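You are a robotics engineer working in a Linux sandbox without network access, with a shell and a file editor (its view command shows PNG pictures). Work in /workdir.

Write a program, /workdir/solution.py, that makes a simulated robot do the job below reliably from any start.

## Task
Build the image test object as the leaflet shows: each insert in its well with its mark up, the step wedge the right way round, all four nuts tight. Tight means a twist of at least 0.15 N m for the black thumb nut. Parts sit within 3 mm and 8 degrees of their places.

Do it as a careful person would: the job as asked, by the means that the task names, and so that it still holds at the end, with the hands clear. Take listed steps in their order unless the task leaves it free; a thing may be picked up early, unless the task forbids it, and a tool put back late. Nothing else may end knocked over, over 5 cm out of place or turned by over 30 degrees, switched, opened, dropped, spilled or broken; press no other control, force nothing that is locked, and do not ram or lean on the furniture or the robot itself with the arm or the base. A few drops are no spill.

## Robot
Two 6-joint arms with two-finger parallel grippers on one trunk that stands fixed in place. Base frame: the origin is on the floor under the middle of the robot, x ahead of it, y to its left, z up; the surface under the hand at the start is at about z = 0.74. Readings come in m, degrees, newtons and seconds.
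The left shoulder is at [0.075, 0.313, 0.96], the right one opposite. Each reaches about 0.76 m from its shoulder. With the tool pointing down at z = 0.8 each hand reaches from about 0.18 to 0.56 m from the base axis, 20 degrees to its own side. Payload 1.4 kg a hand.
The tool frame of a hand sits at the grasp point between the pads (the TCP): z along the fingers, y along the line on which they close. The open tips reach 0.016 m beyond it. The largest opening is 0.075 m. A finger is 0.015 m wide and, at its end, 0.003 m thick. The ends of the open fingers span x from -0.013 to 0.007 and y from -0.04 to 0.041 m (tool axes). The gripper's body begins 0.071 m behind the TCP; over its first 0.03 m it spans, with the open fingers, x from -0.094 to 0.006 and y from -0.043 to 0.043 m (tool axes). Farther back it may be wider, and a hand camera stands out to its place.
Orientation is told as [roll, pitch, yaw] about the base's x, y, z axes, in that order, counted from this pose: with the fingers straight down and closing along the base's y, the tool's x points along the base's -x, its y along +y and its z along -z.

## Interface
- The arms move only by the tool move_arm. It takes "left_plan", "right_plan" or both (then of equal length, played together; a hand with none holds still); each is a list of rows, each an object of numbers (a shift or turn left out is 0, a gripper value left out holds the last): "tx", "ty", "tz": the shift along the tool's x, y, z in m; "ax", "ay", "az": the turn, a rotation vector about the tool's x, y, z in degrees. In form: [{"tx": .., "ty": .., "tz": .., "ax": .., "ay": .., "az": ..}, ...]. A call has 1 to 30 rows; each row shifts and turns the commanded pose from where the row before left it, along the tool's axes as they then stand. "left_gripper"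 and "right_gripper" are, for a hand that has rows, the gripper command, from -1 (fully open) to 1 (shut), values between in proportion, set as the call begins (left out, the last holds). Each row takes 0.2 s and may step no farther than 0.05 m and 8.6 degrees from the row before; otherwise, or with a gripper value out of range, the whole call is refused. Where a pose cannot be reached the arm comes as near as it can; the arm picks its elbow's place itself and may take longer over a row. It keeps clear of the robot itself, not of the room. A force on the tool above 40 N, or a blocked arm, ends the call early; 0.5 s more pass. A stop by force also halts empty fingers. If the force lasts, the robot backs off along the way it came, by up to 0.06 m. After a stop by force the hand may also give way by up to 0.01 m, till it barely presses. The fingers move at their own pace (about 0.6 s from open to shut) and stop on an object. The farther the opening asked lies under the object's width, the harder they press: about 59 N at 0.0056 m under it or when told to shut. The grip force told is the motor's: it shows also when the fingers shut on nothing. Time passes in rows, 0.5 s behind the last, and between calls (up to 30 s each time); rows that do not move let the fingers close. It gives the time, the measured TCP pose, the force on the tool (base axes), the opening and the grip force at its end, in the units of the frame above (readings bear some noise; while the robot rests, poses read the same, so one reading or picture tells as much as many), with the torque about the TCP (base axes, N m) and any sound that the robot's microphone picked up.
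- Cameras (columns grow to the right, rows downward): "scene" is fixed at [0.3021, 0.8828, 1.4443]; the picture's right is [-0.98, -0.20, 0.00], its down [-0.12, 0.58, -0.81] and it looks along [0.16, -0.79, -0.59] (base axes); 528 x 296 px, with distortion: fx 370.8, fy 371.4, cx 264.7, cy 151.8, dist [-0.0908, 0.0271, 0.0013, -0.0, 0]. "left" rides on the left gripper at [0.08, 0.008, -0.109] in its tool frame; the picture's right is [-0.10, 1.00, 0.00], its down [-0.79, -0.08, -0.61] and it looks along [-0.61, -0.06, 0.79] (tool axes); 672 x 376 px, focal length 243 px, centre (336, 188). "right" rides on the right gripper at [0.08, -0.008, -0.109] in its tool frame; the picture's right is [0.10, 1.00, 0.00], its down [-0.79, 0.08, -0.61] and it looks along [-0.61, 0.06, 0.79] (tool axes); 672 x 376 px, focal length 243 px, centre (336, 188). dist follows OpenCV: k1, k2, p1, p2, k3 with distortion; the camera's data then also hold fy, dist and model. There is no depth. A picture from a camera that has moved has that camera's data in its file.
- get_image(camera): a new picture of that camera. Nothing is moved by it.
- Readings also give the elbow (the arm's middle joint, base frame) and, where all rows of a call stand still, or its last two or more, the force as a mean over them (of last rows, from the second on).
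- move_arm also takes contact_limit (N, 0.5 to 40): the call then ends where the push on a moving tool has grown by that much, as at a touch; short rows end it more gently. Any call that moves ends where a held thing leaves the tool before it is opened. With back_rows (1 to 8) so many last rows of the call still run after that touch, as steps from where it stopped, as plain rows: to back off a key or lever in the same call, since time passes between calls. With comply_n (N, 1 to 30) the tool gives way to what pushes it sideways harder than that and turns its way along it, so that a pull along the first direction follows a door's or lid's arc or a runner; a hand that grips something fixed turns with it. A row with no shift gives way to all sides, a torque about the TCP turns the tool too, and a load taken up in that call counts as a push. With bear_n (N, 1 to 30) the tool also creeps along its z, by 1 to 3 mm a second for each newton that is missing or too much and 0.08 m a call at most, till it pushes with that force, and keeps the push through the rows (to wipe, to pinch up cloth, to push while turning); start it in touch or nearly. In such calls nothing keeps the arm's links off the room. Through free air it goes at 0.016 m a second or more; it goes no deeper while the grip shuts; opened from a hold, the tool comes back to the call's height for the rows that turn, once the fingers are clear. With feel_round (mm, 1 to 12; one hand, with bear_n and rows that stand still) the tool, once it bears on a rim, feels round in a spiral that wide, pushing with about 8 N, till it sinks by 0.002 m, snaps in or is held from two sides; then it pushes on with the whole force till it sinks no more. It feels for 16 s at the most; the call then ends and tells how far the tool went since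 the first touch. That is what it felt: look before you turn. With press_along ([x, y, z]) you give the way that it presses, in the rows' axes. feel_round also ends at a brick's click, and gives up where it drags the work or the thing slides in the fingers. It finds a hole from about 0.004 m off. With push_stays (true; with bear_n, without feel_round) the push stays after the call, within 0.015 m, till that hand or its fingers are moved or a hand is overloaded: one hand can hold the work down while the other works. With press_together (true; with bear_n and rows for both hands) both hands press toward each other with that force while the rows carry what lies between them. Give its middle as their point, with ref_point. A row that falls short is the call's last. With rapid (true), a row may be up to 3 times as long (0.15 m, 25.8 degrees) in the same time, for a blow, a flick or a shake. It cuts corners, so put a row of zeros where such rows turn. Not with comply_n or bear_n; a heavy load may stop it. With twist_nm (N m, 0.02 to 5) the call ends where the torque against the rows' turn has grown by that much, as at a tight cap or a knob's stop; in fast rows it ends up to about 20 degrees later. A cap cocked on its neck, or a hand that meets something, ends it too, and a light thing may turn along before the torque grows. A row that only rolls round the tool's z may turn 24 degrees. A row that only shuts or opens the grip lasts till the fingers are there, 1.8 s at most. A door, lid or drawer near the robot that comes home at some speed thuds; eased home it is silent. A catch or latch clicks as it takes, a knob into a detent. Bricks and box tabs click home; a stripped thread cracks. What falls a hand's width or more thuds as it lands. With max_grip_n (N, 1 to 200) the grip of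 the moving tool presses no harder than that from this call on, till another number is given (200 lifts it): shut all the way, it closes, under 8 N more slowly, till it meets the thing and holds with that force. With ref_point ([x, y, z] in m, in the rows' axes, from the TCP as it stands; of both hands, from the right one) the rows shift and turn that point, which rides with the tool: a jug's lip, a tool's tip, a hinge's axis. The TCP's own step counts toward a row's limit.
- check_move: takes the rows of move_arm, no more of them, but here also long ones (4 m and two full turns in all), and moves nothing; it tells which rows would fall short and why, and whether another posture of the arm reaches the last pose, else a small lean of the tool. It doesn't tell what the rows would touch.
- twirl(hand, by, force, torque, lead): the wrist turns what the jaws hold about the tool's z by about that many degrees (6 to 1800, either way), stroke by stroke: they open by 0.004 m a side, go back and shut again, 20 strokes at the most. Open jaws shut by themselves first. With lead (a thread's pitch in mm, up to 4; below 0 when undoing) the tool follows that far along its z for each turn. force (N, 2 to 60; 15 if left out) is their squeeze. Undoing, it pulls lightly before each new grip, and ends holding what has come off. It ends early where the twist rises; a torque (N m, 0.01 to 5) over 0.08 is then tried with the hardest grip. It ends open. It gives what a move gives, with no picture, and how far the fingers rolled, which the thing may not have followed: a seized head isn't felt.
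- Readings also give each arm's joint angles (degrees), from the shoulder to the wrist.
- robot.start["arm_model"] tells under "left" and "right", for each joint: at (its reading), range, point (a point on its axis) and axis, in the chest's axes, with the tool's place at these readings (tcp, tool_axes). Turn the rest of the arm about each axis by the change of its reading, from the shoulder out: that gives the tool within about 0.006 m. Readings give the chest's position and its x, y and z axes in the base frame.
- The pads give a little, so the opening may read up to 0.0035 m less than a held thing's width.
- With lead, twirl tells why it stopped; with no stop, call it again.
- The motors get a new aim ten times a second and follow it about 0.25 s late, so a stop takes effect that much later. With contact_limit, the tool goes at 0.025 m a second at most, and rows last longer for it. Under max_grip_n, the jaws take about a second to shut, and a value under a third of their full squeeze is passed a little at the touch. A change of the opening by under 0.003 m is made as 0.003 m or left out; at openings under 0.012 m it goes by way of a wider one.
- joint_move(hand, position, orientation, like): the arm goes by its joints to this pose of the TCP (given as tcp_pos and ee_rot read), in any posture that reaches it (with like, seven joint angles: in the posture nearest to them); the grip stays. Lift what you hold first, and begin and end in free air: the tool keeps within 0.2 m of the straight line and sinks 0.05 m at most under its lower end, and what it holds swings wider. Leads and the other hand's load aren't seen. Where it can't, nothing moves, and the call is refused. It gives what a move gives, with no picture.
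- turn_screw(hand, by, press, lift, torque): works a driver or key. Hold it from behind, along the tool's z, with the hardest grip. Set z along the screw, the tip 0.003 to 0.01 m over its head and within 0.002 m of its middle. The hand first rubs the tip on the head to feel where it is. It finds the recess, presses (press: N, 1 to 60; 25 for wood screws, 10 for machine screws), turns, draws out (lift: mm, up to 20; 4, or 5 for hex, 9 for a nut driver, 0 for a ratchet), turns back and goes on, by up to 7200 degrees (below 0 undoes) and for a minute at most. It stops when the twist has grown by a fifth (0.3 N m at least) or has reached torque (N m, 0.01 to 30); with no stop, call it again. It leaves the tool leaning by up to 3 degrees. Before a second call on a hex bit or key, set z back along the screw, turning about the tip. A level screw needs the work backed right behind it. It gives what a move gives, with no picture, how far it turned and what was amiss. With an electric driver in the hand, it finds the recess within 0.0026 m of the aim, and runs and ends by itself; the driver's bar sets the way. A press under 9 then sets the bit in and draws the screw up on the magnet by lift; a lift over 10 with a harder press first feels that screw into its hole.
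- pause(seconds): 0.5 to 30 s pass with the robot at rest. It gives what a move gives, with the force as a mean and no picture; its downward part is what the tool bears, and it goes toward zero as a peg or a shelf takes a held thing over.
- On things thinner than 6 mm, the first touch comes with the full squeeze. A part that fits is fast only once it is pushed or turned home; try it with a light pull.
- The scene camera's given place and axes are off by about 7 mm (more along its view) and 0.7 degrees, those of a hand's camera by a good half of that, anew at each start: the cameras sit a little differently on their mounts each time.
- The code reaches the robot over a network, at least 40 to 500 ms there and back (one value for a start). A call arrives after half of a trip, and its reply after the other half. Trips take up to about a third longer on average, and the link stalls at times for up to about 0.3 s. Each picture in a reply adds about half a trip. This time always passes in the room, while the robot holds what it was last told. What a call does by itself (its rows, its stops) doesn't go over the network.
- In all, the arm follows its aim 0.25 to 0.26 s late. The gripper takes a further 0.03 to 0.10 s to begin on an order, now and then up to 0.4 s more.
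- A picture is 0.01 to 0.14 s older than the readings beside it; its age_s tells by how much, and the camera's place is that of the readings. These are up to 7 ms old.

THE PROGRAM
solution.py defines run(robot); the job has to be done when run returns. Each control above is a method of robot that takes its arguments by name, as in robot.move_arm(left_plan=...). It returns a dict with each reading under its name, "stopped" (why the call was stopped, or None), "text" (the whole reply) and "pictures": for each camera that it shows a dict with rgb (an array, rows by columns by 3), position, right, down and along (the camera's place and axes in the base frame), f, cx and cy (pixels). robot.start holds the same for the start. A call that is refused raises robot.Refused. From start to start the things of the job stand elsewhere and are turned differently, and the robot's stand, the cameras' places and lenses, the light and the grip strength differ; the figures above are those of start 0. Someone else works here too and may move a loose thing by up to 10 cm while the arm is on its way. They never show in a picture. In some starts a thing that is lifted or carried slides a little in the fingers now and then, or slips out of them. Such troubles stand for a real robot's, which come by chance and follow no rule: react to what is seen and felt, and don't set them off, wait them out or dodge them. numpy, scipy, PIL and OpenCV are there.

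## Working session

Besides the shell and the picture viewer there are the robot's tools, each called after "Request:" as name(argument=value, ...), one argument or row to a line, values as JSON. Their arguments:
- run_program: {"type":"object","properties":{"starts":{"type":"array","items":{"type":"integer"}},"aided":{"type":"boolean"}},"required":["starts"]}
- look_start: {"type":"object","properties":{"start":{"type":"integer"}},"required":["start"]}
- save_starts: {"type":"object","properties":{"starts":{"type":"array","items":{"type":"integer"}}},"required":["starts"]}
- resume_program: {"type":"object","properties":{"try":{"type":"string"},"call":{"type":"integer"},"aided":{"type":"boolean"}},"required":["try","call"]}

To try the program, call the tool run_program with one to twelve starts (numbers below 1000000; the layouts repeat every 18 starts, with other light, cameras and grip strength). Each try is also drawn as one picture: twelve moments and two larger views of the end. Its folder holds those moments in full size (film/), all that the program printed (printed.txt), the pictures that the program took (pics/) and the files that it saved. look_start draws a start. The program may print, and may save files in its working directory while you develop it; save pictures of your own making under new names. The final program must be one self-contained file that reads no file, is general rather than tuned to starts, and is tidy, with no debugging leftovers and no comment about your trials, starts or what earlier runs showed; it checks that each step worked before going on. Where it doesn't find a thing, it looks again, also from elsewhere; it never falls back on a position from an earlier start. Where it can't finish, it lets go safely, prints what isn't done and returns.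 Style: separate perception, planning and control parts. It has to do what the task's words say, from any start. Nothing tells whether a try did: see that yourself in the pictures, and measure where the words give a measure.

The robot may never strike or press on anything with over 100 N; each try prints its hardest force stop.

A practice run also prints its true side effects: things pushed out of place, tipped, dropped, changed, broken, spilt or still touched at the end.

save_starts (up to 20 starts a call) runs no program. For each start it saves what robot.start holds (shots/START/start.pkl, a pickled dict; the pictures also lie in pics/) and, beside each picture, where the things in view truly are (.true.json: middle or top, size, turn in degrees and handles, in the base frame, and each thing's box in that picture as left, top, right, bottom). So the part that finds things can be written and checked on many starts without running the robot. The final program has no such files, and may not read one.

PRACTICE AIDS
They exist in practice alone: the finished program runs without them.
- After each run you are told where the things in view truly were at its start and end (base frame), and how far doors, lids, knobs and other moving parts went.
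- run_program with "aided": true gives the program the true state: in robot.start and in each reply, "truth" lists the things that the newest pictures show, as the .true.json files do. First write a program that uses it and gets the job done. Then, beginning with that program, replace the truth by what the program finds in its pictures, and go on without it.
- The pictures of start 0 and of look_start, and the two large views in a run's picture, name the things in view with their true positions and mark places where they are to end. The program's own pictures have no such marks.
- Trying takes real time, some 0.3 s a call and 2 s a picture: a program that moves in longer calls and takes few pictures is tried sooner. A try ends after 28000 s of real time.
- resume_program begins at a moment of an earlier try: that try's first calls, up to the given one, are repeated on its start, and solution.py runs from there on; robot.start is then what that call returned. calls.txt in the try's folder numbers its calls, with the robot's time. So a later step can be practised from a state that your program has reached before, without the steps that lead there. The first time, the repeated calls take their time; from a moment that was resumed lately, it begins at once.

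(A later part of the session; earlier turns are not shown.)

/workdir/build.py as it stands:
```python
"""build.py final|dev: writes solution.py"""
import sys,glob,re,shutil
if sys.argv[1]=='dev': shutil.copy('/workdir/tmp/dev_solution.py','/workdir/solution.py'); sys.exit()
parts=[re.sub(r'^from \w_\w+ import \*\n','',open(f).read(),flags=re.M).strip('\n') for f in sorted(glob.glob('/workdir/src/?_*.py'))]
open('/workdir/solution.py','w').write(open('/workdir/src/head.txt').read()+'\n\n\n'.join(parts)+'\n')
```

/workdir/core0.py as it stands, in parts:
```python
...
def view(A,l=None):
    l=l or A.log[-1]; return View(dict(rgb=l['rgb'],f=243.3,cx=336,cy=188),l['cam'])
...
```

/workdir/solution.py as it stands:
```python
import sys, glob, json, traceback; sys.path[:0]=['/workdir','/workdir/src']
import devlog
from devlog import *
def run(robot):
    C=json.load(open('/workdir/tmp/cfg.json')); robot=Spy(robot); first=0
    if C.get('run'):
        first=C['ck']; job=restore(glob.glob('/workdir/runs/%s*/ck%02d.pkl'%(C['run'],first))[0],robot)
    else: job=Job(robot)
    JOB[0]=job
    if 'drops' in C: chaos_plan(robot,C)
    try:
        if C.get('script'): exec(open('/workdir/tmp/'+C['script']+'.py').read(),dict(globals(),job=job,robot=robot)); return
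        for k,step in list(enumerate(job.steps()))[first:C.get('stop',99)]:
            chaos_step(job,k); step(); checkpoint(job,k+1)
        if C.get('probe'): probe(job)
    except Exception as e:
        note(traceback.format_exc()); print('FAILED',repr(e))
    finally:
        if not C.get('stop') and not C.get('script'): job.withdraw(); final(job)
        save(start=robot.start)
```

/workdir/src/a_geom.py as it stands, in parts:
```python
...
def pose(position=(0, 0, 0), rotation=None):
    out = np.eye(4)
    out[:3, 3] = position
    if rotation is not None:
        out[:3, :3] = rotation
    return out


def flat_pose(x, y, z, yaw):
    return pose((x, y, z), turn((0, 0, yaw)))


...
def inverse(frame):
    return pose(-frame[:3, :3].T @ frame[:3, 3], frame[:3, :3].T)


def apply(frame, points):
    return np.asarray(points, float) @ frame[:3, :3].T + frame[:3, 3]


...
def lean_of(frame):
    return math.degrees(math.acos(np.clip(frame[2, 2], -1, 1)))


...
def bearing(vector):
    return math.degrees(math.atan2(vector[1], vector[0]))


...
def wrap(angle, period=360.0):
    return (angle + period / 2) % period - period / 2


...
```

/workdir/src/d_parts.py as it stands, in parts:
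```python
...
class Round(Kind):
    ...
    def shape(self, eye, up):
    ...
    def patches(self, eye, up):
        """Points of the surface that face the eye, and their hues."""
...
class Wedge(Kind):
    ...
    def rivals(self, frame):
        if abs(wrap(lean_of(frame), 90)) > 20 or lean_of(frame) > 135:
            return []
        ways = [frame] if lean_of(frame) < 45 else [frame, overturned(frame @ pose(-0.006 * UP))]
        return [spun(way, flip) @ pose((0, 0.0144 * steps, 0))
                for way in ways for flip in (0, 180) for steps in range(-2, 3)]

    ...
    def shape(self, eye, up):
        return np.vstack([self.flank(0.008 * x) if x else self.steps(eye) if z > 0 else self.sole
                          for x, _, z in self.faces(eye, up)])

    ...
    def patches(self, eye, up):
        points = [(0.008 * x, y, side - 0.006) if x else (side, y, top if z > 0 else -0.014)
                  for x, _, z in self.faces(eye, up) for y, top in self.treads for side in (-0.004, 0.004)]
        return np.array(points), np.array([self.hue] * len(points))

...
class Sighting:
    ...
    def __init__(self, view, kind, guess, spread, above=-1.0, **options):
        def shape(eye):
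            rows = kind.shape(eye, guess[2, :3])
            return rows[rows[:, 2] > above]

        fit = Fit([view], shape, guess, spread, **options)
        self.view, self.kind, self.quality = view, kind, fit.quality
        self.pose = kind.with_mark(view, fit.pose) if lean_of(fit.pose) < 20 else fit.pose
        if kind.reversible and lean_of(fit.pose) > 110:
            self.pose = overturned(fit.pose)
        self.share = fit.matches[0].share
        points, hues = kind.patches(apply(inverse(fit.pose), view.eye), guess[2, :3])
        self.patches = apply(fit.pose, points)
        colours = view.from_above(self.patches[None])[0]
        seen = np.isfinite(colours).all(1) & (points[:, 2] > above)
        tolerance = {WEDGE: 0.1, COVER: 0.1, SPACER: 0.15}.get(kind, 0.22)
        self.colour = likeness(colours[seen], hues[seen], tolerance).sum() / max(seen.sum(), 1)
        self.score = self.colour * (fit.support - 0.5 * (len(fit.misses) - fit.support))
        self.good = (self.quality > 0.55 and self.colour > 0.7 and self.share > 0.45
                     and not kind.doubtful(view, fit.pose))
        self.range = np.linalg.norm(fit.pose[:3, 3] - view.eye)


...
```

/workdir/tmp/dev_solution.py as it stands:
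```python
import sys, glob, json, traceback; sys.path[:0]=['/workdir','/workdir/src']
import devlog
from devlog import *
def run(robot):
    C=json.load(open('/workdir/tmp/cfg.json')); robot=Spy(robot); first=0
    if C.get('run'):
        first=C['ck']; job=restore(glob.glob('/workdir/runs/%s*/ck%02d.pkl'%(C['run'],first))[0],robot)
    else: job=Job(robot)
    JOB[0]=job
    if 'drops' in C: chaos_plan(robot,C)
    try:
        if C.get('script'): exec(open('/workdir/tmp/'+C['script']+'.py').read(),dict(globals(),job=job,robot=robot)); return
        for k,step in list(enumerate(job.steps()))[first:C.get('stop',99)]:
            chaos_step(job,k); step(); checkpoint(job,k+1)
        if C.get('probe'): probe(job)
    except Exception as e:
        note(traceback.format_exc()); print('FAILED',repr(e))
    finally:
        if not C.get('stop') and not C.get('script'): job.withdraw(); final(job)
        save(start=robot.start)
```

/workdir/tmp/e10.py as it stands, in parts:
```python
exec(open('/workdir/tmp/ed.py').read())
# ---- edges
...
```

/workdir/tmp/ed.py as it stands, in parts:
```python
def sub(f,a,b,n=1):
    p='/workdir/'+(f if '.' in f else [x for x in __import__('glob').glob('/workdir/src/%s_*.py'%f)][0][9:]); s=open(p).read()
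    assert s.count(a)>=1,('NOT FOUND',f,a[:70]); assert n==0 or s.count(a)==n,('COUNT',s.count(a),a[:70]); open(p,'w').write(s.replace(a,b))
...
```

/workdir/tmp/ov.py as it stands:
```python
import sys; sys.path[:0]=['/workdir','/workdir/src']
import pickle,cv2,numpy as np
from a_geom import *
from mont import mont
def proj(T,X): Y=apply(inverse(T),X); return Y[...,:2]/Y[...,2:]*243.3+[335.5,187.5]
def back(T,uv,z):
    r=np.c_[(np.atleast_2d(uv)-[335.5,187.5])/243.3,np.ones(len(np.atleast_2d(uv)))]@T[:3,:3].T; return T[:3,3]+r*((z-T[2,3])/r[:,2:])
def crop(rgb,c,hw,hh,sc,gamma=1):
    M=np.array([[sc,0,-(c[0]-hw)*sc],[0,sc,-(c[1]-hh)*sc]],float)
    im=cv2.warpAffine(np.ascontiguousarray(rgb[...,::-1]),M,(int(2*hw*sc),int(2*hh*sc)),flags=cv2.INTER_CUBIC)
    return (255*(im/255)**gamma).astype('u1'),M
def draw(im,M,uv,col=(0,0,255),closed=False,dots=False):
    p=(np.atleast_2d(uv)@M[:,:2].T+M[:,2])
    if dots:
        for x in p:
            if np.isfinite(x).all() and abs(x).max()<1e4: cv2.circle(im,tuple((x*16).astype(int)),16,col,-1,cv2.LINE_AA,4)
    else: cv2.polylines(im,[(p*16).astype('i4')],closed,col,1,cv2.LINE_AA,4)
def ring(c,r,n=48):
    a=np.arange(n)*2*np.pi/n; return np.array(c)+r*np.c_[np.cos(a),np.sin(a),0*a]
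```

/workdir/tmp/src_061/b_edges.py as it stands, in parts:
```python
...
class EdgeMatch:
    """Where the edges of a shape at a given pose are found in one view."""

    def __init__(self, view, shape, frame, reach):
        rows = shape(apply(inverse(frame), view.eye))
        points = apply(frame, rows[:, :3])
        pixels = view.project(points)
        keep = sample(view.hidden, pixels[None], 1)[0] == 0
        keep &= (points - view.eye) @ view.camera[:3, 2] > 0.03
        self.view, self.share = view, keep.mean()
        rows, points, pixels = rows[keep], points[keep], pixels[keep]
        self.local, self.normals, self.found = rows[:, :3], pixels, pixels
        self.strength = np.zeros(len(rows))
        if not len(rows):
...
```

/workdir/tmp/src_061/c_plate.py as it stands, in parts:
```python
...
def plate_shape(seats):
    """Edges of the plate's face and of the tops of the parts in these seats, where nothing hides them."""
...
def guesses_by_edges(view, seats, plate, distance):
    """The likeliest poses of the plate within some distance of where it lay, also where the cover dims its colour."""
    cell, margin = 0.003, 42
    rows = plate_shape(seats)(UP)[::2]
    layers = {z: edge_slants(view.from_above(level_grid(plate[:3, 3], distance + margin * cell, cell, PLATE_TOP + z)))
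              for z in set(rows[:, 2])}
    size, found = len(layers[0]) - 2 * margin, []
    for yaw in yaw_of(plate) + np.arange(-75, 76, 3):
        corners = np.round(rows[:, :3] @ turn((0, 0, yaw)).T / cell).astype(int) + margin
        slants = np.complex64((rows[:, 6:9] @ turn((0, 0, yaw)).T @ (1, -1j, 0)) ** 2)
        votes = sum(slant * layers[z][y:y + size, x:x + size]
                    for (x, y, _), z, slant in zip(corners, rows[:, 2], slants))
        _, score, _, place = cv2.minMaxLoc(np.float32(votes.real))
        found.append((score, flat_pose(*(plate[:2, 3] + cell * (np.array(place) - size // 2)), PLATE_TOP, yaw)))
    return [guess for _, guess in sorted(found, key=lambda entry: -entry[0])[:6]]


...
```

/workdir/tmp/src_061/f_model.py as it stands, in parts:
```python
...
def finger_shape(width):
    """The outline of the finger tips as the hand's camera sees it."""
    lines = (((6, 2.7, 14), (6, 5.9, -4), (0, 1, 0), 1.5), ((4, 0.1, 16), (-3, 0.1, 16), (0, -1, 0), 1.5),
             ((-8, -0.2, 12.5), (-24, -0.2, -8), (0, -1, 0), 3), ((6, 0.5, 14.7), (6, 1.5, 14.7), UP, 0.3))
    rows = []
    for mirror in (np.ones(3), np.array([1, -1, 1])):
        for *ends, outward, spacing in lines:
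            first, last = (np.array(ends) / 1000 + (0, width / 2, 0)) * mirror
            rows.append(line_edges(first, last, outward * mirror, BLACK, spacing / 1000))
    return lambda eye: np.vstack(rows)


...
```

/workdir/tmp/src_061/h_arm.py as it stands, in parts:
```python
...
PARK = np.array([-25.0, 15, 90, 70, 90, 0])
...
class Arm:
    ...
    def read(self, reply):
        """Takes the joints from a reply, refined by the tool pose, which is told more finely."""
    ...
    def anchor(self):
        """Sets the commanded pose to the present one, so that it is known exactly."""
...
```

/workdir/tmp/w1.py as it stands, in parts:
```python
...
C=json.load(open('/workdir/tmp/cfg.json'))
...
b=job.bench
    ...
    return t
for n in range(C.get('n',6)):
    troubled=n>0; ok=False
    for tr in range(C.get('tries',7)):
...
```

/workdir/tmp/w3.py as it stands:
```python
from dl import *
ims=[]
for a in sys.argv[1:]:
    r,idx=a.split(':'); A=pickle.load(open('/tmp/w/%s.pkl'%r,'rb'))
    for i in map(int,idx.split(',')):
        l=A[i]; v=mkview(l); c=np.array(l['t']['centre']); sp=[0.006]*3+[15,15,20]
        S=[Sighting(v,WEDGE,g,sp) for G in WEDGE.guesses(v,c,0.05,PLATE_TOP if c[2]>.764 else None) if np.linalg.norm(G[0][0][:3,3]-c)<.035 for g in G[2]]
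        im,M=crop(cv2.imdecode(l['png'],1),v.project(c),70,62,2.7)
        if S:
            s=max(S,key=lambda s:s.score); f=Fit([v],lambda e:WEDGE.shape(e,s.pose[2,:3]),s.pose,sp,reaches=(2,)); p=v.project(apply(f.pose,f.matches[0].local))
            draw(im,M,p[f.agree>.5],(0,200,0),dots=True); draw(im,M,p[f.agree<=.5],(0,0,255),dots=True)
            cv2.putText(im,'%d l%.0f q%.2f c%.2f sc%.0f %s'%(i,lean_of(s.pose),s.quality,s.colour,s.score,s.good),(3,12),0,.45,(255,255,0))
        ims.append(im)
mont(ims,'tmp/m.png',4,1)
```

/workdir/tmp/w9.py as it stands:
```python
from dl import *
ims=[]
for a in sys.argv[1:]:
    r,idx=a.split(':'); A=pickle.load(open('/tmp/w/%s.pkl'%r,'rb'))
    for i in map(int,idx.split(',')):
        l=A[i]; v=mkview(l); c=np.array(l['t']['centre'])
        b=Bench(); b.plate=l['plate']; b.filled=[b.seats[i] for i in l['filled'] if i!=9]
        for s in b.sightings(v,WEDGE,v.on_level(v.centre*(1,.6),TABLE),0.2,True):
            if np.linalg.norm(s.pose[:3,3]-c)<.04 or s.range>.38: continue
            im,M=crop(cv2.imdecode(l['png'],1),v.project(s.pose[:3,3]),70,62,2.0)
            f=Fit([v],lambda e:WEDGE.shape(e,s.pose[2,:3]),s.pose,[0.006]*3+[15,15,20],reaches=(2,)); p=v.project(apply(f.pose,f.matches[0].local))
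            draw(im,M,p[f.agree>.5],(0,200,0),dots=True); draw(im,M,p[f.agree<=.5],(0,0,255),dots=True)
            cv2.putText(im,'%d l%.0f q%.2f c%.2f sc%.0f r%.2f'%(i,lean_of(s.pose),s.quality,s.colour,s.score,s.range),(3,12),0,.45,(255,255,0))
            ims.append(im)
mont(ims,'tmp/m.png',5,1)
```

View /workdir/tmp/m.png

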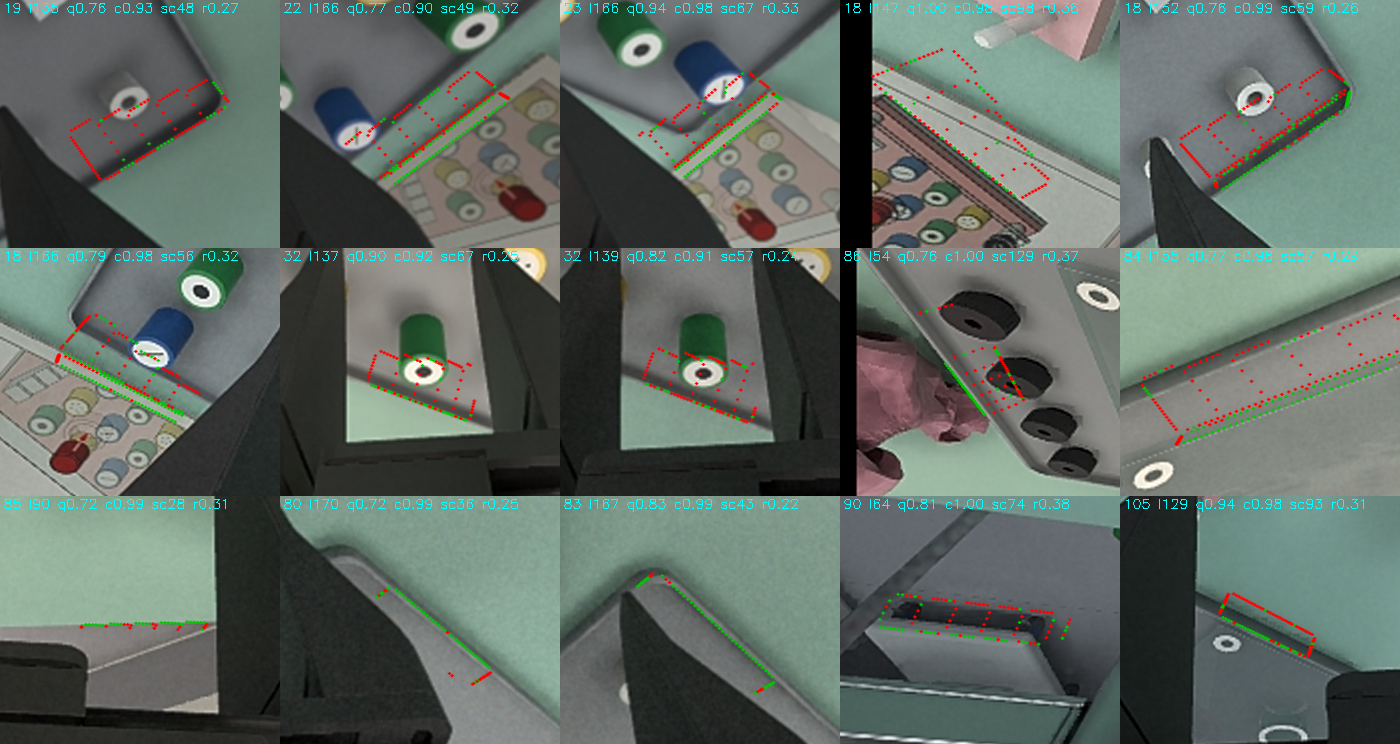

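```bash
cd /workdir; cat tmp/ed.py; cat > tmp/e1.py <<'E'
exec(open('tmp/ed.py').read())
sub('b','''    """Where the edges of a shape at a given pose are found in one view."""
''','''    """Where the edges of a shape at a given pose are found in one view.

    A shape gives its edges for the eye's place and the upward direction, both in its own frame.
    """
''')
sub('b','rows = shape(apply(inverse(frame), view.eye))','rows = shape(apply(inverse(frame), view.eye), frame[2, :3])')
sub('c','    def shape(eye):','    def shape(eye, up):')
sub('c','plate_shape(seats)(UP)','plate_shape(seats)(UP, UP)')
sub('f','return lambda eye: np.vstack(rows)','return lambda eye, up: np.vstack(rows)')
sub('d','''        def shape(eye):
            rows = kind.shape(eye, guess[2, :3])''','''        def shape(eye, up):
            rows = kind.shape(eye, up)''')
sub('d','kind.patches(apply(inverse(fit.pose), view.eye), guess[2, :3])','kind.patches(apply(inverse(fit.pose), view.eye), fit.pose[2, :3])')
E
python3 tmp/e1.py; sed -i 's/lambda e:WEDGE.shape(e,s.pose\[2,:3\])/WEDGE.shape/' tmp/w9.py tmp/w3.py; grep -n "shape" devlog.py dl.py | head;  (time ./r w8 038 056 06) 2>&1 | tail -45
```

```text
def sub(f,a,b,n=1):
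    p='/workdir/'+(f if '.' in f else [x for x in __import__('glob').glob('/workdir/src/%s_*.py'%f)][0][9:]); s=open(p).read()
    assert s.count(a)>=1,('NOT FOUND',f,a[:70]); assert n==0 or s.count(a)==n,('COUNT',s.count(a),a[:70]); open(p,'w').write(s.replace(a,b))
def between(f,a,b,new):
    p='/workdir/'+(f if '.' in f else [x for x in __import__('glob').glob('/workdir/src/%s_*.py'%f)][0][9:]); s=open(p).read()
    assert s.count(a)==1,('COUNT',s.count(a),a); i=s.index(a); j=s.index(b,i+len(a)) if b else len(s); open(p,'w').write(s[:i]+new+s[j:])
038 0 0.758 0 19:!0/89 22:!0/80 41:-
038 2 0.758 0 18:0/96 21:0/92 30:!0/60
062 13 0.748 90 62:90/92 63:90/86 64:90/72 65:90/90 66:90/84 67:90/81
062 3 0.748 90 73:90/85 74:90/83 75:90/75 76:90/83 77:90/86 79:90/87
062 424102 0.769 90 78:90/79 79:90/88 80:90/94 81:90/91 82:90/83 83:85/89
062 424102 0.769 90 86:90/85 87:90/90 88:- 89:- 90:90/84 91:90/96
062 424102 0.769 90 102:90/93 103:90/91 104:90/91 105:90/82
062 424102 0.769 90 106:90/86 107:90/80 108:85/86 109:90/77
062 8 0.754 96 62:90/73 63:97/90 64:90/87 65:90/78 66:95/92 67:94/92
062 8 0.748 90 82:90/91 83:90/92
062 8 0.748 90 84:90/73 85:90/80 86:90/93 88:90/80 89:90/81 90:90/96
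062 8 0.754 50 92:- 93:- 94:65/84 95:62/81 96:- 97:-
063 1 0.77 128 60:- 61:- 62:- 63:- 64:- 65:-
063 14 0.769 90 74:90/87 75:87/74 76:90/82 77:90/90 78:90/87 79:86/74
063 14 0.769 90 93:86/78 94:90/82 95:84/82 96:90/83 97:90/73 98:86/84
063 14 0.748 90 99:90/86
063 14 0.754 0 101:0/73 102:0/73 103:0/84 104:0/88 105:!169/92 107:0/85
063 14 0.77 168 122:169/95 123:167/87 124:166/75 125:166/74 126:169/97 127:170/86
063 3 0.769 90 62:90/83 63:90/84 64:- 65:- 66:90/88 67:90/81
063 3 0.775 0 91:0/77 92:0/81 93:0/82 94:0/90 95:0/75 96:0/82
063 3 0.77 168 104:- 105:167/91 106:166/76
063 8 0.769 90 70:90/87 71:90/83 72:90/83 73:90/81 74:90/90 75:85/88
063 8 0.748 90 89:90/86
063 8 0.748 90 92:90/87 93:90/86 94:90/89 95:90/90
063 8 0.748 90 96:90/92
063 8 0.748 90 99:90/93 100:90/93 101:90/86 102:90/91
063 8 0.748 90 103:90/93
063 8 0.767 158 105:160/96 106:159/86 107:157/94 108:161/85 109:159/72 110:160/97
063 8 0.766 158 152:161/86 153:153/79 154:162/95 176:- 177:-
ok,none,wrong [227, 28, 4] false [('8', 85, 90, 0.72), ('3', 70, 0, 0.58), ('3', 70, 103, 0.73), ('3', 75, 0, 0.58), ('3', 80, 170, 0.72), ('3', 83, 167, 0.83), ('8', 105, 80, 0.72)] time 2.951261467915244

real	7m14.441s
user	12m52.212s
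sys	0m1.118s
```

```bash
cd /workdir; ./r w3 063_start14:104,105,107 063_start1:60,61,62 062_start8:92,93
```

```text
(no output)
```

View /workdir/tmp/m.png

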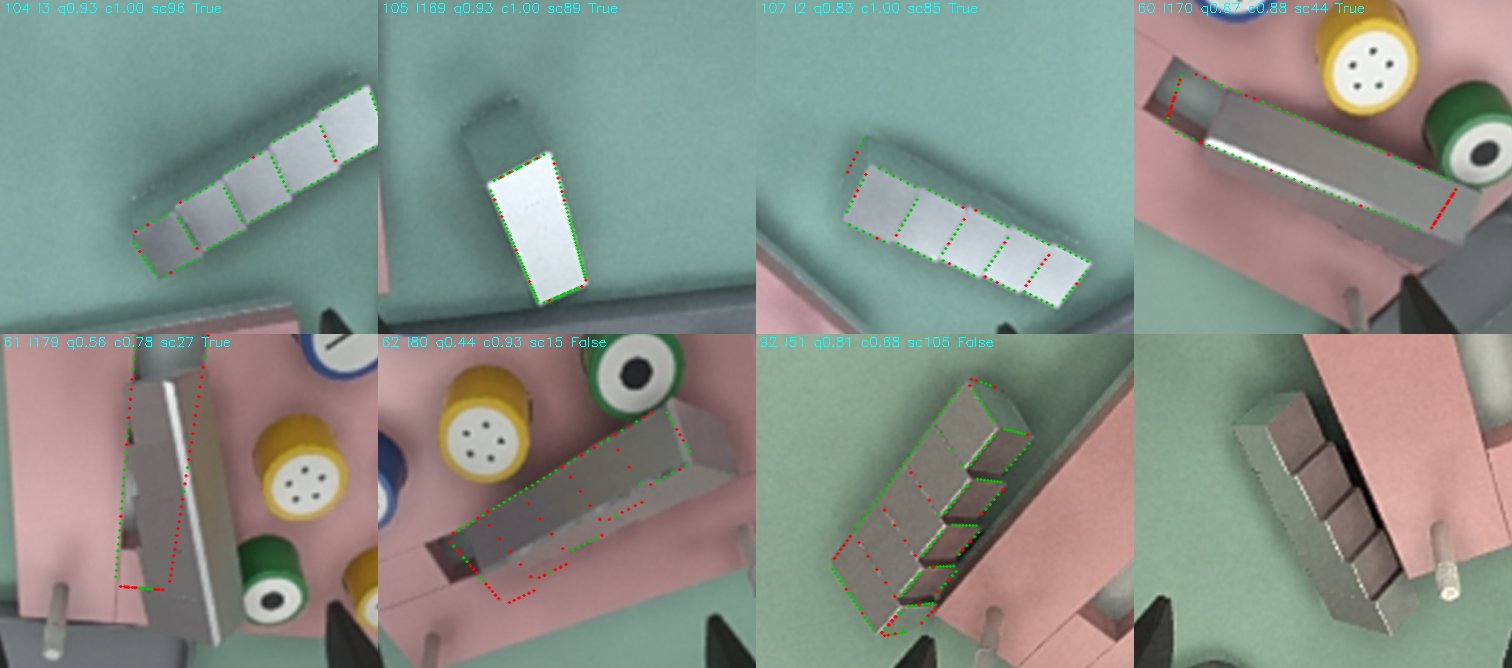

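```bash
cd /workdir; cat > tmp/e1.py <<'E'
exec(open('tmp/ed.py').read())
sub('d','''        if abs(wrap(lean_of(frame), 90)) > 20 or lean_of(frame) > 135:
            return []
''','''        if abs(wrap(lean_of(frame), 90)) > 20:
            return []
        if lean_of(frame) > 135:
            return [frame, flat_pose(*apply(frame, -0.014 * UP) - 0.008 * UP, bearing(frame[:3, 1]) - 90)]
''')
E
python3 tmp/e1.py; echo '{"script":"w1","n":7,"tries":9,"seed":1}' > tmp/cfg.json; python3 build.py dev
```

```text
(no output)
```

Request:
run_program(
  starts=[3,8,14,5],
  aided=true,
)

```text
start 3: the program ran to its end; ended at 940 s after 443 calls; force stops 0; side effects: none; picture: runs/064_start3/film.png
truly, at the start (base frame, m): pink insert plate middle [0.456, -0.005, 0.766], turned 179.0 degrees; blue fibre insert middle [0.545, 0.29, 0.758], turned -90.0 degrees; yellow speck insert middle [0.649, 0.356, 0.758], turned -90.0 degrees; green mass insert middle [0.597, 0.224, 0.758], turned -90.0 degrees; green mass insert middle [0.649, 0.29, 0.758], turned -90.0 degrees; blue fibre insert middle [0.597, 0.356, 0.758], turned -90.0 degrees; yellow speck insert middle [0.545, 0.224, 0.758], turned -90.0 degrees; yellow speck insert middle [0.597, 0.29, 0.758], turned -90.0 degrees; green mass insert middle [0.545, 0.356, 0.758], turned -90.0 degrees; blue fibre insert middle [0.649, 0.224, 0.758], turned -90.0 degrees; step wedge middle [0.441, 0.254, 0.758], turned 0.0 degrees; clear cover plate middle [0.545, -0.176, 0.753], turned 0.0 degrees; red contrast plug middle [0.253, -0.242, 0.751], turned 144.0 degrees; white spacer middle [0.493, 0.356, 0.753], turned -90.0 degrees; white spacer middle [0.493, 0.29, 0.753], turned -90.0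 degrees; white spacer middle [0.493, 0.224, 0.753], turned -90.0 degrees
truly, at the end (base frame, m): pink insert plate middle [0.34, 0.003, 0.766], turned 99.0 degrees; blue fibre insert middle [0.311, -0.056, 0.764], turned 99.0 degrees; yellow speck insert middle [0.386, -0.044, 0.764], turned -114.0 degrees; green mass insert middle [0.299, 0.019, 0.764], turned -171.0 degrees; green mass insert middle [0.381, -0.006, 0.764], turned -167.0 degrees; blue fibre insert middle [0.374, 0.031, 0.764], turned -81.0 degrees; yellow speck insert middle [0.305, -0.019, 0.764], turned -116.0 degrees; yellow speck insert middle [0.336, 0.025, 0.764], turned 173.0 degrees; green mass insert middle [0.349, -0.05, 0.764], turned -116.0 degrees; blue fibre insert middle [0.342, -0.013, 0.764], turned -83.0 degrees; step wedge middle [0.368, -0.14, 0.748], turned -34.0 degrees; clear cover plate middle [0.545, -0.176, 0.753], turned 0.0 degrees; red contrast plug middle [0.253, -0.242, 0.751], turned 144.0 degrees; white spacer middle [0.441, 0.356, 0.753], turned -90.0 degrees; black thumb nut middle [0.649, -0.284, 0.751], turned -90.0 degrees; black thumb nut middle [0.597, -0.284, 0.751], turned -90.0 degrees

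start 8: the program ran to its end; ended at 780 s after 396 calls; force stops 0; side effects: none; picture: runs/064_start8/film.png
truly, at the start (base frame, m): pink insert plate middle [0.457, -0.084, 0.766], turned -162.0 degrees; blue fibre insert middle [0.547, 0.166, 0.758], turned -86.0 degrees; yellow speck insert middle [0.646, 0.239, 0.758], turned -86.0 degrees; green mass insert middle [0.604, 0.104, 0.758], turned -86.0 degrees; green mass insert middle [0.651, 0.174, 0.758], turned -86.0 degrees; blue fibre insert middle [0.594, 0.236, 0.758], turned -86.0 degrees; yellow speck insert middle [0.552, 0.1, 0.758], turned -86.0 degrees; yellow speck insert middle [0.599, 0.17, 0.758], turned -86.0 degrees; green mass insert middle [0.542, 0.232, 0.758], turned -86.0 degrees; blue fibre insert middle [0.655, 0.108, 0.758], turned -86.0 degrees; step wedge middle [0.446, 0.123, 0.758], turned 4.0 degrees; clear cover plate middle [0.545, -0.276, 0.753], turned 0.0 degrees; red contrast plug middle [0.304, -0.333, 0.751], turned -118.0 degrees; white spacer middle [0.49, 0.228, 0.753], turned -86.0 degrees; white spacer middle [0.495, 0.162, 0.753], turned -86.0 degrees; white spacer middle [0.5, 0.096, 0.753], turned -86.0 degrees
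truly, at the end (base frame, m): pink insert plate middle [0.323, -0.019, 0.766], turned -92.0 degrees; blue fibre insert middle [0.363, 0.034, 0.764], turned -94.0 degrees; yellow speck insert middle [0.288, 0.036, 0.764], turned -164.0 degrees; green mass insert middle [0.36, -0.042, 0.764], turned -162.0 degrees; green mass insert middle [0.286, -0.001, 0.764], turned -167.0 degrees; blue fibre insert middle [0.284, -0.039, 0.764], turned -91.0 degrees; yellow speck insert middle [0.362, -0.004, 0.764], turned 51.0 degrees; yellow speck insert middle [0.322, -0.04, 0.764], turned -165.0 degrees; green mass insert middle [0.325, 0.036, 0.764], turned -105.0 degrees; blue fibre insert middle [0.324, -0.003, 0.764], turned -89.0 degrees; step wedge middle [0.373, -0.196, 0.754], turned -142.0 degrees; clear cover plate middle [0.545, -0.276, 0.753], turned 0.0 degrees; red contrast plug middle [0.304, -0.333, 0.751], turned -118.0 degrees; white spacer middle [0.49, 0.228, 0.753], turned -86.0 degrees; white spacer middle [0.495, 0.162, 0.753], turned -86.0 degrees; white spacer middle [0.438, 0.224, 0.753], turned -86.0 degrees

start 14: the program ran to its end; ended at 1198 s after 548 calls; force stops 0; side effects: none; picture: runs/064_start14/film.png
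truly, at the start (base frame, m): pink insert plate middle [0.454, -0.053, 0.766], turned 90.0 degrees; blue fibre insert middle [0.545, 0.19, 0.758], turned -90.0 degrees; yellow speck insert middle [0.649, 0.256, 0.758], turned -90.0 degrees; green mass insert middle [0.597, 0.124, 0.758], turned -90.0 degrees; green mass insert middle [0.649, 0.19, 0.758], turned -90.0 degrees; blue fibre insert middle [0.597, 0.256, 0.758], turned -90.0 degrees; yellow speck insert middle [0.545, 0.124, 0.758], turned -90.0 degrees; yellow speck insert middle [0.597, 0.19, 0.758], turned -90.0 degrees; green mass insert middle [0.545, 0.256, 0.758], turned -90.0 degrees; blue fibre insert middle [0.649, 0.124, 0.758], turned -90.0 degrees; step wedge middle [0.441, 0.154, 0.758], turned 0.0 degrees; clear cover plate middle [0.545, -0.276, 0.753], turned 0.0 degrees; red contrast plug middle [0.392, -0.306, 0.751], turned -173.0 degrees; white spacer middle [0.493, 0.256, 0.753], turned -90.0 degrees; white spacer middle [0.493, 0.19, 0.753], turned -90.0 degrees; white spacer middle [0.493, 0.124, 0.753], turned -90.0 degrees
truly, at the end (base frame, m): pink insert plate middle [0.318, 0.007, 0.766], turned 100.0 degrees; blue fibre insert middle [0.289, -0.053, 0.764], turned -80.0 degrees; yellow speck insert middle [0.315, 0.028, 0.764], turned -117.0 degrees; green mass insert middle [0.277, 0.022, 0.764], turned -135.0 degrees; green mass insert middle [0.358, -0.003, 0.764], turned -155.0 degrees; blue fibre insert middle [0.352, 0.035, 0.764], turned -83.0 degrees; yellow speck insert middle [0.283, -0.015, 0.764], turned -45.0 degrees; yellow speck insert middle [0.364, -0.04, 0.764], turned 100.0 degrees; green mass insert middle [0.327, -0.046, 0.764], turned -142.0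 degrees; blue fibre insert middle [0.32, -0.009, 0.764], turned -82.0 degrees; step wedge middle [0.436, -0.145, 0.748], turned -58.0 degrees; clear cover plate middle [0.545, -0.276, 0.753], turned 0.0 degrees; red contrast plug middle [0.392, -0.306, 0.751], turned -173.0 degrees; white spacer middle [0.493, 0.19, 0.753], turned -90.0 degrees; white spacer middle [0.493, 0.124, 0.753], turned -90.0 degrees; black thumb nut middle [0.649, -0.384, 0.751], turned -90.0 degrees

start 5: the program ran to its end; ended at 843 s after 410 calls; force stops 0; side effects: none; picture: runs/064_start5/film.png
truly, at the start (base frame, m): pink insert plate middle [0.462, -0.017, 0.766], turned 108.0 degrees; blue fibre insert middle [0.545, 0.24, 0.758], turned -90.0 degrees; yellow speck insert middle [0.649, 0.306, 0.758], turned -90.0 degrees; green mass insert middle [0.597, 0.174, 0.758], turned -90.0 degrees; green mass insert middle [0.649, 0.24, 0.758], turned -90.0 degrees; blue fibre insert middle [0.597, 0.306, 0.758], turned -90.0 degrees; yellow speck insert middle [0.545, 0.174, 0.758], turned -90.0 degrees; yellow speck insert middle [0.597, 0.24, 0.758], turned -90.0 degrees; green mass insert middle [0.545, 0.306, 0.758], turned -90.0 degrees; blue fibre insert middle [0.649, 0.174, 0.758], turned -90.0 degrees; step wedge middle [0.441, 0.204, 0.758], turned 0.0 degrees; clear cover plate middle [0.545, -0.226, 0.753], turned 0.0 degrees; red contrast plug middle [0.282, -0.229, 0.751], turned 0.0 degrees; white spacer middle [0.493, 0.306, 0.753], turned -90.0 degrees; white spacer middle [0.493, 0.24, 0.753], turned -90.0 degrees; white spacer middle [0.493, 0.174, 0.753], turned -90.0 degrees
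truly, at the end (base frame, m): pink insert plate middle [0.336, 0.004, 0.766], turned 100.0 degrees; blue fibre insert middle [0.307, -0.056, 0.764], turned 98.0 degrees; green mass insert middle [0.295, 0.019, 0.764], turned -153.0 degrees; blue fibre insert middle [0.369, 0.032, 0.764], turned -81.0 degrees; yellow speck insert middle [0.3, -0.018, 0.764], turned 172.0 degrees; yellow speck insert middle [0.331, 0.025, 0.764], turned 173.0 degrees; green mass insert middle [0.345, -0.049, 0.764], turned -114.0 degrees; blue fibre insert middle [0.339, -0.012, 0.764], turned -80.0 degrees; step wedge middle [0.336, 0.271, 0.748], turned 170.0 degrees; clear cover plate middle [0.545, -0.226, 0.753], turned 0.0 degrees; red contrast plug middle [0.282, -0.229, 0.751], turned 0.0 degrees; white spacer middle [0.493, 0.306, 0.753], turned -90.0 degrees; white spacer middle [0.493, 0.24, 0.753], turned -90.0 degrees; white spacer middle [0.441, 0.306, 0.753], turned -90.0 degrees; black thumb nut middle [0.649, -0.334, 0.751], turned -90.0 degrees; black thumb nut middle [0.597, -0.334, 0.751], turned -90.0 degrees
```

```bash
cd /workdir; ./xw 064
```

```text
== 064_start14
[166 362s] STOPPED stopped in row 5 (left hand): the held thing left the tool; the commanded pose is now the measured one [300]  
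 DROP0 ([0.438, 0.155, 0.758], 1.0, 0 view 83 [319]  
 DROP1 ([0.314, 0.056, 0.769], 108.0, 90 view 88 [333 720s] STOPPED stopped in row 12 (left hand): the held thing left the tool; the commanded pose is now the measured one [333] stopped in row 12 (left hand): the held thing left the tool [348] righting move [357] righting move [372]  
 DROP2 ([0.335, 0.156, 0.754], 71.0, 0 view 100 [397]  
 DROP3 ([0.32, 0.122, 0.748], -158.0, 90 view 108 [416] righting move [426] righting move [431 944s] STOPPED stopped in row 5 (left hand): the held thing left the tool; the commanded pose is now the measured one [440]  
 DROP4 ([0.406, 0.362, 0.748], -49.0, 90 view 118 [450 981s] STOPPED stopped in row 5 (left hand): the held thing left the tool; the commanded pose is now the measured one [450] stopped in row 5 (left hand): the held thing left the tool [465] righting move [474] righting move [489]  
 DROP5 ([0.31, 0.074, 0.769], -83.0, 90 view 127 [522] righting move [533] righting move [548]  
 DROP6 ([0.436, -0.145, 0.748], -58.0, 90 view 143 
== 064_start3
[212]  
 DROP0 ([0.328, 0.084, 0.769], -67.0, 90 view 65 [234]  is not where it was [250]  is not where it was [273] righting move [282] righting move [297]  
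 DROP1 ([0.326, -0.325, 0.748], -173.0, 90 view 92 [312] righting move [327]  
 DROP2 ([0.314, -0.181, 0.754], -124.0, 0 view 98 [347]  
 DROP3 ([0.315, -0.182, 0.754], -125.0, 0 view 103 [367]  
 DROP4 ([0.307, -0.2, 0.748], 107.0, 90 view 108 [381] righting move [390] righting move [405]  
 DROP5 ([0.441, -0.032, 0.76], 9.0, 90 view 115 [419] righting move [428] righting move [443]  
 DROP6 ([0.368, -0.14, 0.748], -34.0, 90 view 122 
== 064_start5
[214]  
 DROP0 ([0.44, 0.206, 0.758], 0.0, 0 view 66 [234]  
 DROP1 ([0.325, 0.093, 0.769], -78.0, 90 view 71 [252] righting move [261] righting move [276]  
 DROP2 ([0.37, 0.374, 0.754], 20.0, 0 view 81 [296]  
 DROP3 ([0.414, 0.397, 0.748], -110.0, 90 view 86 [310] righting move [319] righting move [334]  
 DROP4 ([0.351, 0.235, 0.749], 168.0, 168 view 93 [353] righting move [366] righting move [375] righting move [390]  
 DROP5 ([0.372, 0.325, 0.754], 26.0, 0 view 103 [410]  
 DROP6 ([0.336, 0.271, 0.748], 170.0, 90 view 108 
== 064_start8
[204]  
 DROP0 ([0.265, 0.15, 0.748], 140.0, 90 view 63 [213 411s] STOPPED stopped in row 5 (left hand): the held thing left the tool; the commanded pose is now the measured one [213] stopped in row 5 (left hand): the held thing left the tool [228] righting move [237] righting move [252]  
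 DROP1 ([0.323, -0.09, 0.769], -70.0, 90 view 72 [281] righting move [300]  
 DROP2 ([0.383, -0.345, 0.754], -172.0, 0 view 88 [320]  
 DROP3 ([0.351, -0.141, 0.754], -100.0, 0 view 93 [345]  
 DROP4 ([0.343, -0.288, 0.754], -105.0, 0 view 101 [365]  
 DROP5 ([0.349, -0.27, 0.748], 27.0, 90 view 106 [381] righting move [396]  
 DROP6 ([0.373, -0.196, 0.754], -142.0, 0 view 112 
```

```bash
cd /workdir; ./xw 063 | cut -c1-220; grep -n "def restore" -A14 devlog.py; ls runs/063_start8
```

```text
== 063_start1
[204]  
 DROP0 ([0.344, -0.058, 0.77], 86.0, 128 view 63 [231] no  can be reached [270] no  was found [304] no  was found [316] no  can be reached [354] no  was found [388] no  was found [402] no  can be reached [441] no  was fo
== 063_start14
[229]  
 DROP0 ([0.445, 0.147, 0.758], -1.0, 0 view 72 [249]  
 DROP1 ([0.326, 0.052, 0.769], 107.0, 90 view 77 [261]  is not where it was [273]  is not where it was [290] the fingers missed  [313] righting move [322] righting move [337]  
 DROP2 ([0.352, 0.159, 0.754], 119.0, 0 view 104 [362]  
 DROP3 ([0.351, 0.16, 0.754], 118.0, 0 view 112 [382]  
 DROP4 ([0.352, 0.159, 0.754], 110.0, 0 view 117 [408]  
 DROP5 ([0.343, 0.082, 0.77], -127.0, 168 view 125 [456] no  was found [484]  is not where it was [518] no  was found [552] no  was found [586] no  was found [620] no  was found [654] no  was found [673] no  can be reach
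== 063_start3
[212]  
 DROP0 ([0.318, 0.079, 0.769], -48.0, 90 view 65 [230] righting move [245]  
 DROP1 ([0.339, 0.385, 0.754], 48.0, 0 view 74 [265]  
 DROP2 ([0.336, 0.388, 0.754], 47.0, 0 view 79 [285]  
 DROP3 ([0.347, 0.382, 0.754], 49.0, 0 view 84 [305]  
 DROP4 ([0.348, 0.385, 0.754], 46.0, 0 view 89 [325]  
 DROP5 ([0.348, 0.071, 0.775], 110.0, 0 view 94 [361]  
 DROP6 ([0.365, 0.064, 0.77], 113.0, 168 view 107 
== 063_start8
[237]  
 DROP0 ([0.336, -0.082, 0.769], 132.0, 90 view 73 [250]  is not where it was [264]  is not where it was [289] righting move [298] righting move [303 649s] STOPPED stopped in row 9 (left hand): the held thing left the too
 DROP1 ([0.384, 0.311, 0.748], 151.0, 90 view 94 [327] righting move [337] righting move [352]  
 DROP2 ([0.359, 0.218, 0.748], 78.0, 90 view 101 [367] righting move [377] righting move [392]  
 DROP3 ([0.401, 0.014, 0.767], 86.0, 158 view 108 [404]  is not where it was [431]  is not where it was [470] no  was found [496]  is not where it was [531] no  was found [544]  is not where it was [583] no  was found [6
108:def restore(path,robot):
109-    u=U(open(path,'rb')); u.robot=robot; job,CALLS[0]=u.load(); b=job.bench; n=[b.seats.index(x) for x in b.filled]; b.seats=leaflet(); b.filled=[b.seats[i] for i in n]; job.done=list(b.filled)
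110-    for a in job.arms.values():
111-        a.adrift=True; m=a.model
112-        if not hasattr(m,'known'): m.known=[(s,levelled(m.camera(t[-1][0])@t[-1][1],PLATE_TOP)) for t in m.tours for s in t]
113-    g=b.ground
114-    if not hasattr(g,'green'): d=g.__dict__; g.green,g.grey,g.seen=d.pop('bare')*1,d.pop('tray')*1,g.seen*1
115-    job.berth=getattr(job,'berth',b.plate if n else None)
116-    for p in b.parts: p.doubts=getattr(p,'doubts',0); p.seat=None
117-    if max([p.evidence for p in b.parts],default=0)>20:
118-        for p in b.parts: p.evidence/=50
119-        for k in KINDS:
120-            for p in [p for p in b.parts if p.kind is k and p not in b.likeliest(k)]: p.doubt()
121-    return job
122-C_OLD=[0]
calls.txt
ck10.pkl
dev.txt
film
film.png
log.pkl
pics
printed.txt
solution.py
views00.pkl
views01.pkl
views02.pkl
views03.pkl
```

```bash
cd /workdir; sed -n '388,394p' runs/063_start8/calls.txt | cut -c1-150; sed -n '404,409p' runs/063_start14/calls.txt | cut -c1-150; tail -3 runs/063_start3/calls.txt | cut -c1-150; sed -n '95,107p' devlog.py
python3 - <<'E'
s=open('/workdir/tmp/w1.py').read()
s=s.replace("troubled=n>0;","troubled=n>0 or bool(C.get('run'));")
s=s.replace("for n in range(C.get('n',6)):","if C.get('run'):\n    r_=robot.pause(seconds=0.5)\n    for a in job.arms.values(): a.read(r_)\n    b.parts=[p for p in b.parts if p.kind is not WEDGE]; job.active=max(job.arms.values(),key=lambda a:np.abs(a.joints-PARK).max())\n    for a in job.arms.values(): a.anchor()\nfor n in range(C.get('n',6)):")
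open('/workdir/tmp/w1.py','w').write(s)
E
echo '{"script":"w1","n":1,"tries":9,"seed":1,"run":"063_start8","ck":10}' > tmp/cfg.json
```

```text
388 827.7 s get_image
389 831.0 s move_arm
390 831.1 s get_image
391 836.2 s move_arm
392 836.3 s get_image
393 837.2 s move_arm
394 838.0 s move_arm
404 862.0 s get_image
405 865.4 s move_arm
406 865.6 s get_image
407 870.6 s move_arm
408 870.8 s get_image
409 871.7 s move_arm
359 702.5 s get_image
360 707.4 s move_arm
361 707.5 s get_image
i_job.choose_grasp=cg; i_job.choose_righting=cg
class P(pickle.Pickler):
    def persistent_id(s,o):
        if isinstance(o,Kind) and o in KINDS: return 'K%d'%KINDS.index(o)
        if isinstance(o,Spy): return 'R'
class U(pickle.Unpickler):
    def persistent_load(s,i): return s.robot if i=='R' else KINDS[int(i[1:])]
def checkpoint(job,k):
    keep={p:p.views for p in job.bench.parts}
    for p in keep: p.views=[]
    with open('ck%02d.pkl'%k,'wb') as f: P(f).dump((job,CALLS[0]))
    for p in keep: p.views=keep[p]
    note('CHECKPOINT',k,'call',CALLS[0],'cpu %.0f'%time.process_time())
```

Request:
resume_program(
  try="063_start8",
  call=392,
  aided=true,
)

```text
start 8: the program ran to its end; ended at 1982 s after 277 calls; force stops 0; side effects: none; picture: runs/065_start8/film.png
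truly, at the start (base frame, m): pink insert plate middle [0.457, -0.084, 0.766], turned -162.0 degrees; blue fibre insert middle [0.547, 0.166, 0.758], turned -86.0 degrees; yellow speck insert middle [0.646, 0.239, 0.758], turned -86.0 degrees; green mass insert middle [0.604, 0.104, 0.758], turned -86.0 degrees; green mass insert middle [0.651, 0.174, 0.758], turned -86.0 degrees; blue fibre insert middle [0.594, 0.236, 0.758], turned -86.0 degrees; yellow speck insert middle [0.552, 0.1, 0.758], turned -86.0 degrees; yellow speck insert middle [0.599, 0.17, 0.758], turned -86.0 degrees; green mass insert middle [0.542, 0.232, 0.758], turned -86.0 degrees; blue fibre insert middle [0.655, 0.108, 0.758], turned -86.0 degrees; step wedge middle [0.446, 0.123, 0.758], turned 4.0 degrees; clear cover plate middle [0.545, -0.276, 0.753], turned 0.0 degrees; red contrast plug middle [0.304, -0.333, 0.751], turned -118.0 degrees; white spacer middle [0.49, 0.228, 0.753], turned -86.0 degrees; white spacer middle [0.495, 0.162, 0.753], turned -86.0 degrees; white spacer middle [0.5, 0.096, 0.753], turned -86.0 degrees
truly, at the end (base frame, m): pink insert plate middle [0.321, -0.02, 0.766], turned -91.0 degrees; blue fibre insert middle [0.36, 0.034, 0.764], turned -100.0 degrees; yellow speck insert middle [0.284, 0.034, 0.764], turned -163.0 degrees; green mass insert middle [0.359, -0.042, 0.764], turned -157.0 degrees; green mass insert middle [0.283, -0.004, 0.764], turned -140.0 degrees; blue fibre insert middle [0.283, -0.041, 0.764], turned -90.0 degrees; yellow speck insert middle [0.36, -0.005, 0.764], turned 53.0 degrees; yellow speck insert middle [0.321, -0.042, 0.764], turned -164.0 degrees; green mass insert middle [0.322, 0.033, 0.764], turned -104.0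 degrees; blue fibre insert middle [0.322, -0.005, 0.764], turned -89.0 degrees; step wedge middle [0.403, 0.006, 0.776], turned 89.0 degrees; clear cover plate middle [0.545, -0.276, 0.753], turned 0.0 degrees; white spacer middle [0.49, 0.228, 0.753], turned -86.0 degrees; white spacer middle [0.495, 0.162, 0.753], turned -86.0 degrees; white spacer middle [0.5, 0.096, 0.753], turned -86.0 degrees; white spacer middle [0.438, 0.224, 0.753], turned -86.0 degrees
```

```bash
cd /workdir; ./xw 065 | cut -c1-900; ./sl 065_start8 0 9999 | cut -c1-170 | head -70
```

```text
== 065_start8
[233] the fingers missed  [267] no  was found [301] no  was found [335] no  was found [369] no  was found [396]  is not where it was [430] no  was found [464] no  was found [498] no  was found [498] STUCK 
[227] move rise<free_hand<recover 2 miss [-0.8 2. -2.4 0.3 0.3 0.1] w74.6 z827.6
[229] plate search<recover n200 q0.69 d[0.6 0.6 0.6 0.3 -0.2 0.1] err[6.9 3.3 0.2 0.3 -0. -0.2]
[229] searched step wedge [(array([40.6, 1.8, 76.9]), 158, np.float64(0.7))]
[229] grasp 158 step wedge [40.6 1.8 76.9] ('L', 152, array([36.8, 30.4]))
[230] move travel<take 28 miss [-0.8 1.4 0.6 0.1 0.1 -0.1] w74.6 z823.2
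[231] confirm step wedge True d [-0.7 -0.8 -3.4 -1.9 1.4 0.6] err [4.3 2.8 -1.7]
[232] move slide<straddle<take 9 miss [0.1 -0.6 1.5 -0.6 0.1 0.3] w74.6 z781.7
[233] close w21.3 26.6
[233] X setback the fingers missed the step wedge
[236] move rise<free_hand<recover 5 miss [0.5 0.3 -0.5 -0.1 -0.2 0.1] w28.3 z829.5
[238] plate search<recover n187 q0.74 d[-3.8 0.4 -0.5 -0.4 0.2 1.3] err[7.2 3.7 -0.3 -0. 0.2 0.1]
[240] plate search<recover n70 q0.78 d[-0.3 -0.6 3.5 -1.2 0.8 -0.3] err[6.8 3.2 3.2 -1.2 0.9 -0.1]
[242] plate search<recover n246 q0.80 d[-0.1 0.2 -3.2 1.2 -0.7 0.2] err[6.7 3.3 -0. 0. 0.3 0.1]
[244] plate search<recover n277 q0.88 d[-0.5 0.1 -0.7 0.4 -0. 0.1] err[6.1 3.5 -0.7 0.4 0.2 0.1]
[246] plate search<recover None None 
[248] plate search<recover None None 
[250] plate search<recover None None 
[252] plate search<recover None None 
[254] plate search<recover n146 q0.83 d[0.1 -0.7 -1.3 -0.2 0.1 -0.1] err[6.2 2.8 -2. 0.2 0.3 0.]
[257] plate search<recover n276 q0.86 d[0.3 -1.2 1.6 -0.3 0. 0.] err[6.5 1.6 -0.4 -0.1 0.3 0.]
[259] plate search<recover None None 
[261] plate search<recover None None 
[263] plate search<recover None None 
[265] plate search<recover None None 
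[267] plate search<recover n176 q0.87 d[0.2 0.5 -0.4 0.1 -0.5 0.] err[6.7 2.1 -0.8 -0. -0.2 0.]
[267] searched step wedge []
[267] X setback no step wedge was found
[270] move rise<free_hand<recover 2 miss [-0. -0.7 -0.9 -0. -0.1 -0.1] w74.6 z829.1
[272] plate search<recover None None 
[274] plate search<recover None None 
[276] plate search<recover n213 q0.91 d[-0.6 -0.9 -0.1 -0.2 0.2 0.3] err[6.1 1.2 -1. -0.2 0.1 0.3]
[278] plate search<recover n273 q0.84 d[0.2 0.7 0.4 0.1 0.1 -0.2] err[6.3 1.8 -0.6 -0.2 0.2 0.1]
[280] plate search<recover None None 
[282] plate search<recover None None 
[284] plate search<recover None None 
[286] plate search<recover None None 
[288] plate search<recover n168 q0.84 d[0.5 0. -0.5 0.1 -0.4 -0.2] err[6.9 1.9 -1. -0. -0.2 -0.1]
[291] plate search<recover n275 q0.90 d[-1.4 1.3 0.7 0.5 0.4 0.1] err[5.5 3.2 -0.3 0.5 0.2 -0.]
[293] plate search<recover None None 
[295] plate search<recover None None 
[297] plate search<recover None None 
[299] plate search<recover None None 
[301] plate search<recover n154 q0.85 d[0.6 0.1 -1.6 -0.1 0.1 0.1] err[6.1 3.3 -1.9 0.3 0.3 0.]
[301] searched step wedge []
[301] X setback no step wedge was found
[304] move rise<free_hand<recover 2 miss [-1.2 0.2 -0.9 0.1 0.5 0.] w74.6 z829.1
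[306] plate search<recover None None 
[308] plate search<recover None None 
[310] plate search<recover n157 q0.92 d[0.4 1.7 0.5 0.3 -0.2 -0.2] err[6.6 5.1 -1.4 0.6 0.2 -0.2]
[312] plate search<recover n272 q0.89 d[-0.5 -0.8 1.1 -0.2 0.2 0.4] err[6.1 4.3 -0.3 0.4 0.4 0.3]
[314] plate search<recover None None 
[316] plate search<recover None None 
[318] plate search<recover None None 
[320] plate search<recover None None 
[322] plate search<recover n152 q0.85 d[-0.8 -1.4 -2.2 -0. -0.1 -0.3] err[5.2 2.8 -2.6 0.4 0.3 -0.]
[325] plate search<recover n275 q0.86 d[0.4 -0.2 2.3 -0.5 -0.1 0.3] err[5.6 2.6 -0.3 -0.1 0.2 0.2]
[327] plate search<recover None None 
[329] plate search<recover None None 
[331] plate search<recover None None 
[333] plate search<recover None None 
[335] plate search<recover n158 q0.84 d[2.2 -1.9 -0.6 -0. -0.4 -0.5] err[7.8 0.8 -0.9 -0.1 -0.2 -0.3]
[335] searched step wedge []
[335] X setback no step wedge was found
[338] move rise<free_hand<recover 2 miss [-1.3 0.2 -0.3 0. -0. 0.1] w74.6 z829.7
[340] plate search<recover None None 
[342] plate search<recover None None 
[344] plate search<recover n216 q0.94 d[-2.2 0.9 -0.1 -0.2 0.4 0.5] err[5.7 1.7 -1. -0.3 0.2 0.3]
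[346] plate search<recover n291 q0.89 d[0.3 0.3 0.5 0.1 0. -0.1] err[5.9 2. -0.6 -0.2 0.2 0.2]
[348] plate search<recover None None 
[350] plate search<recover None None 
```

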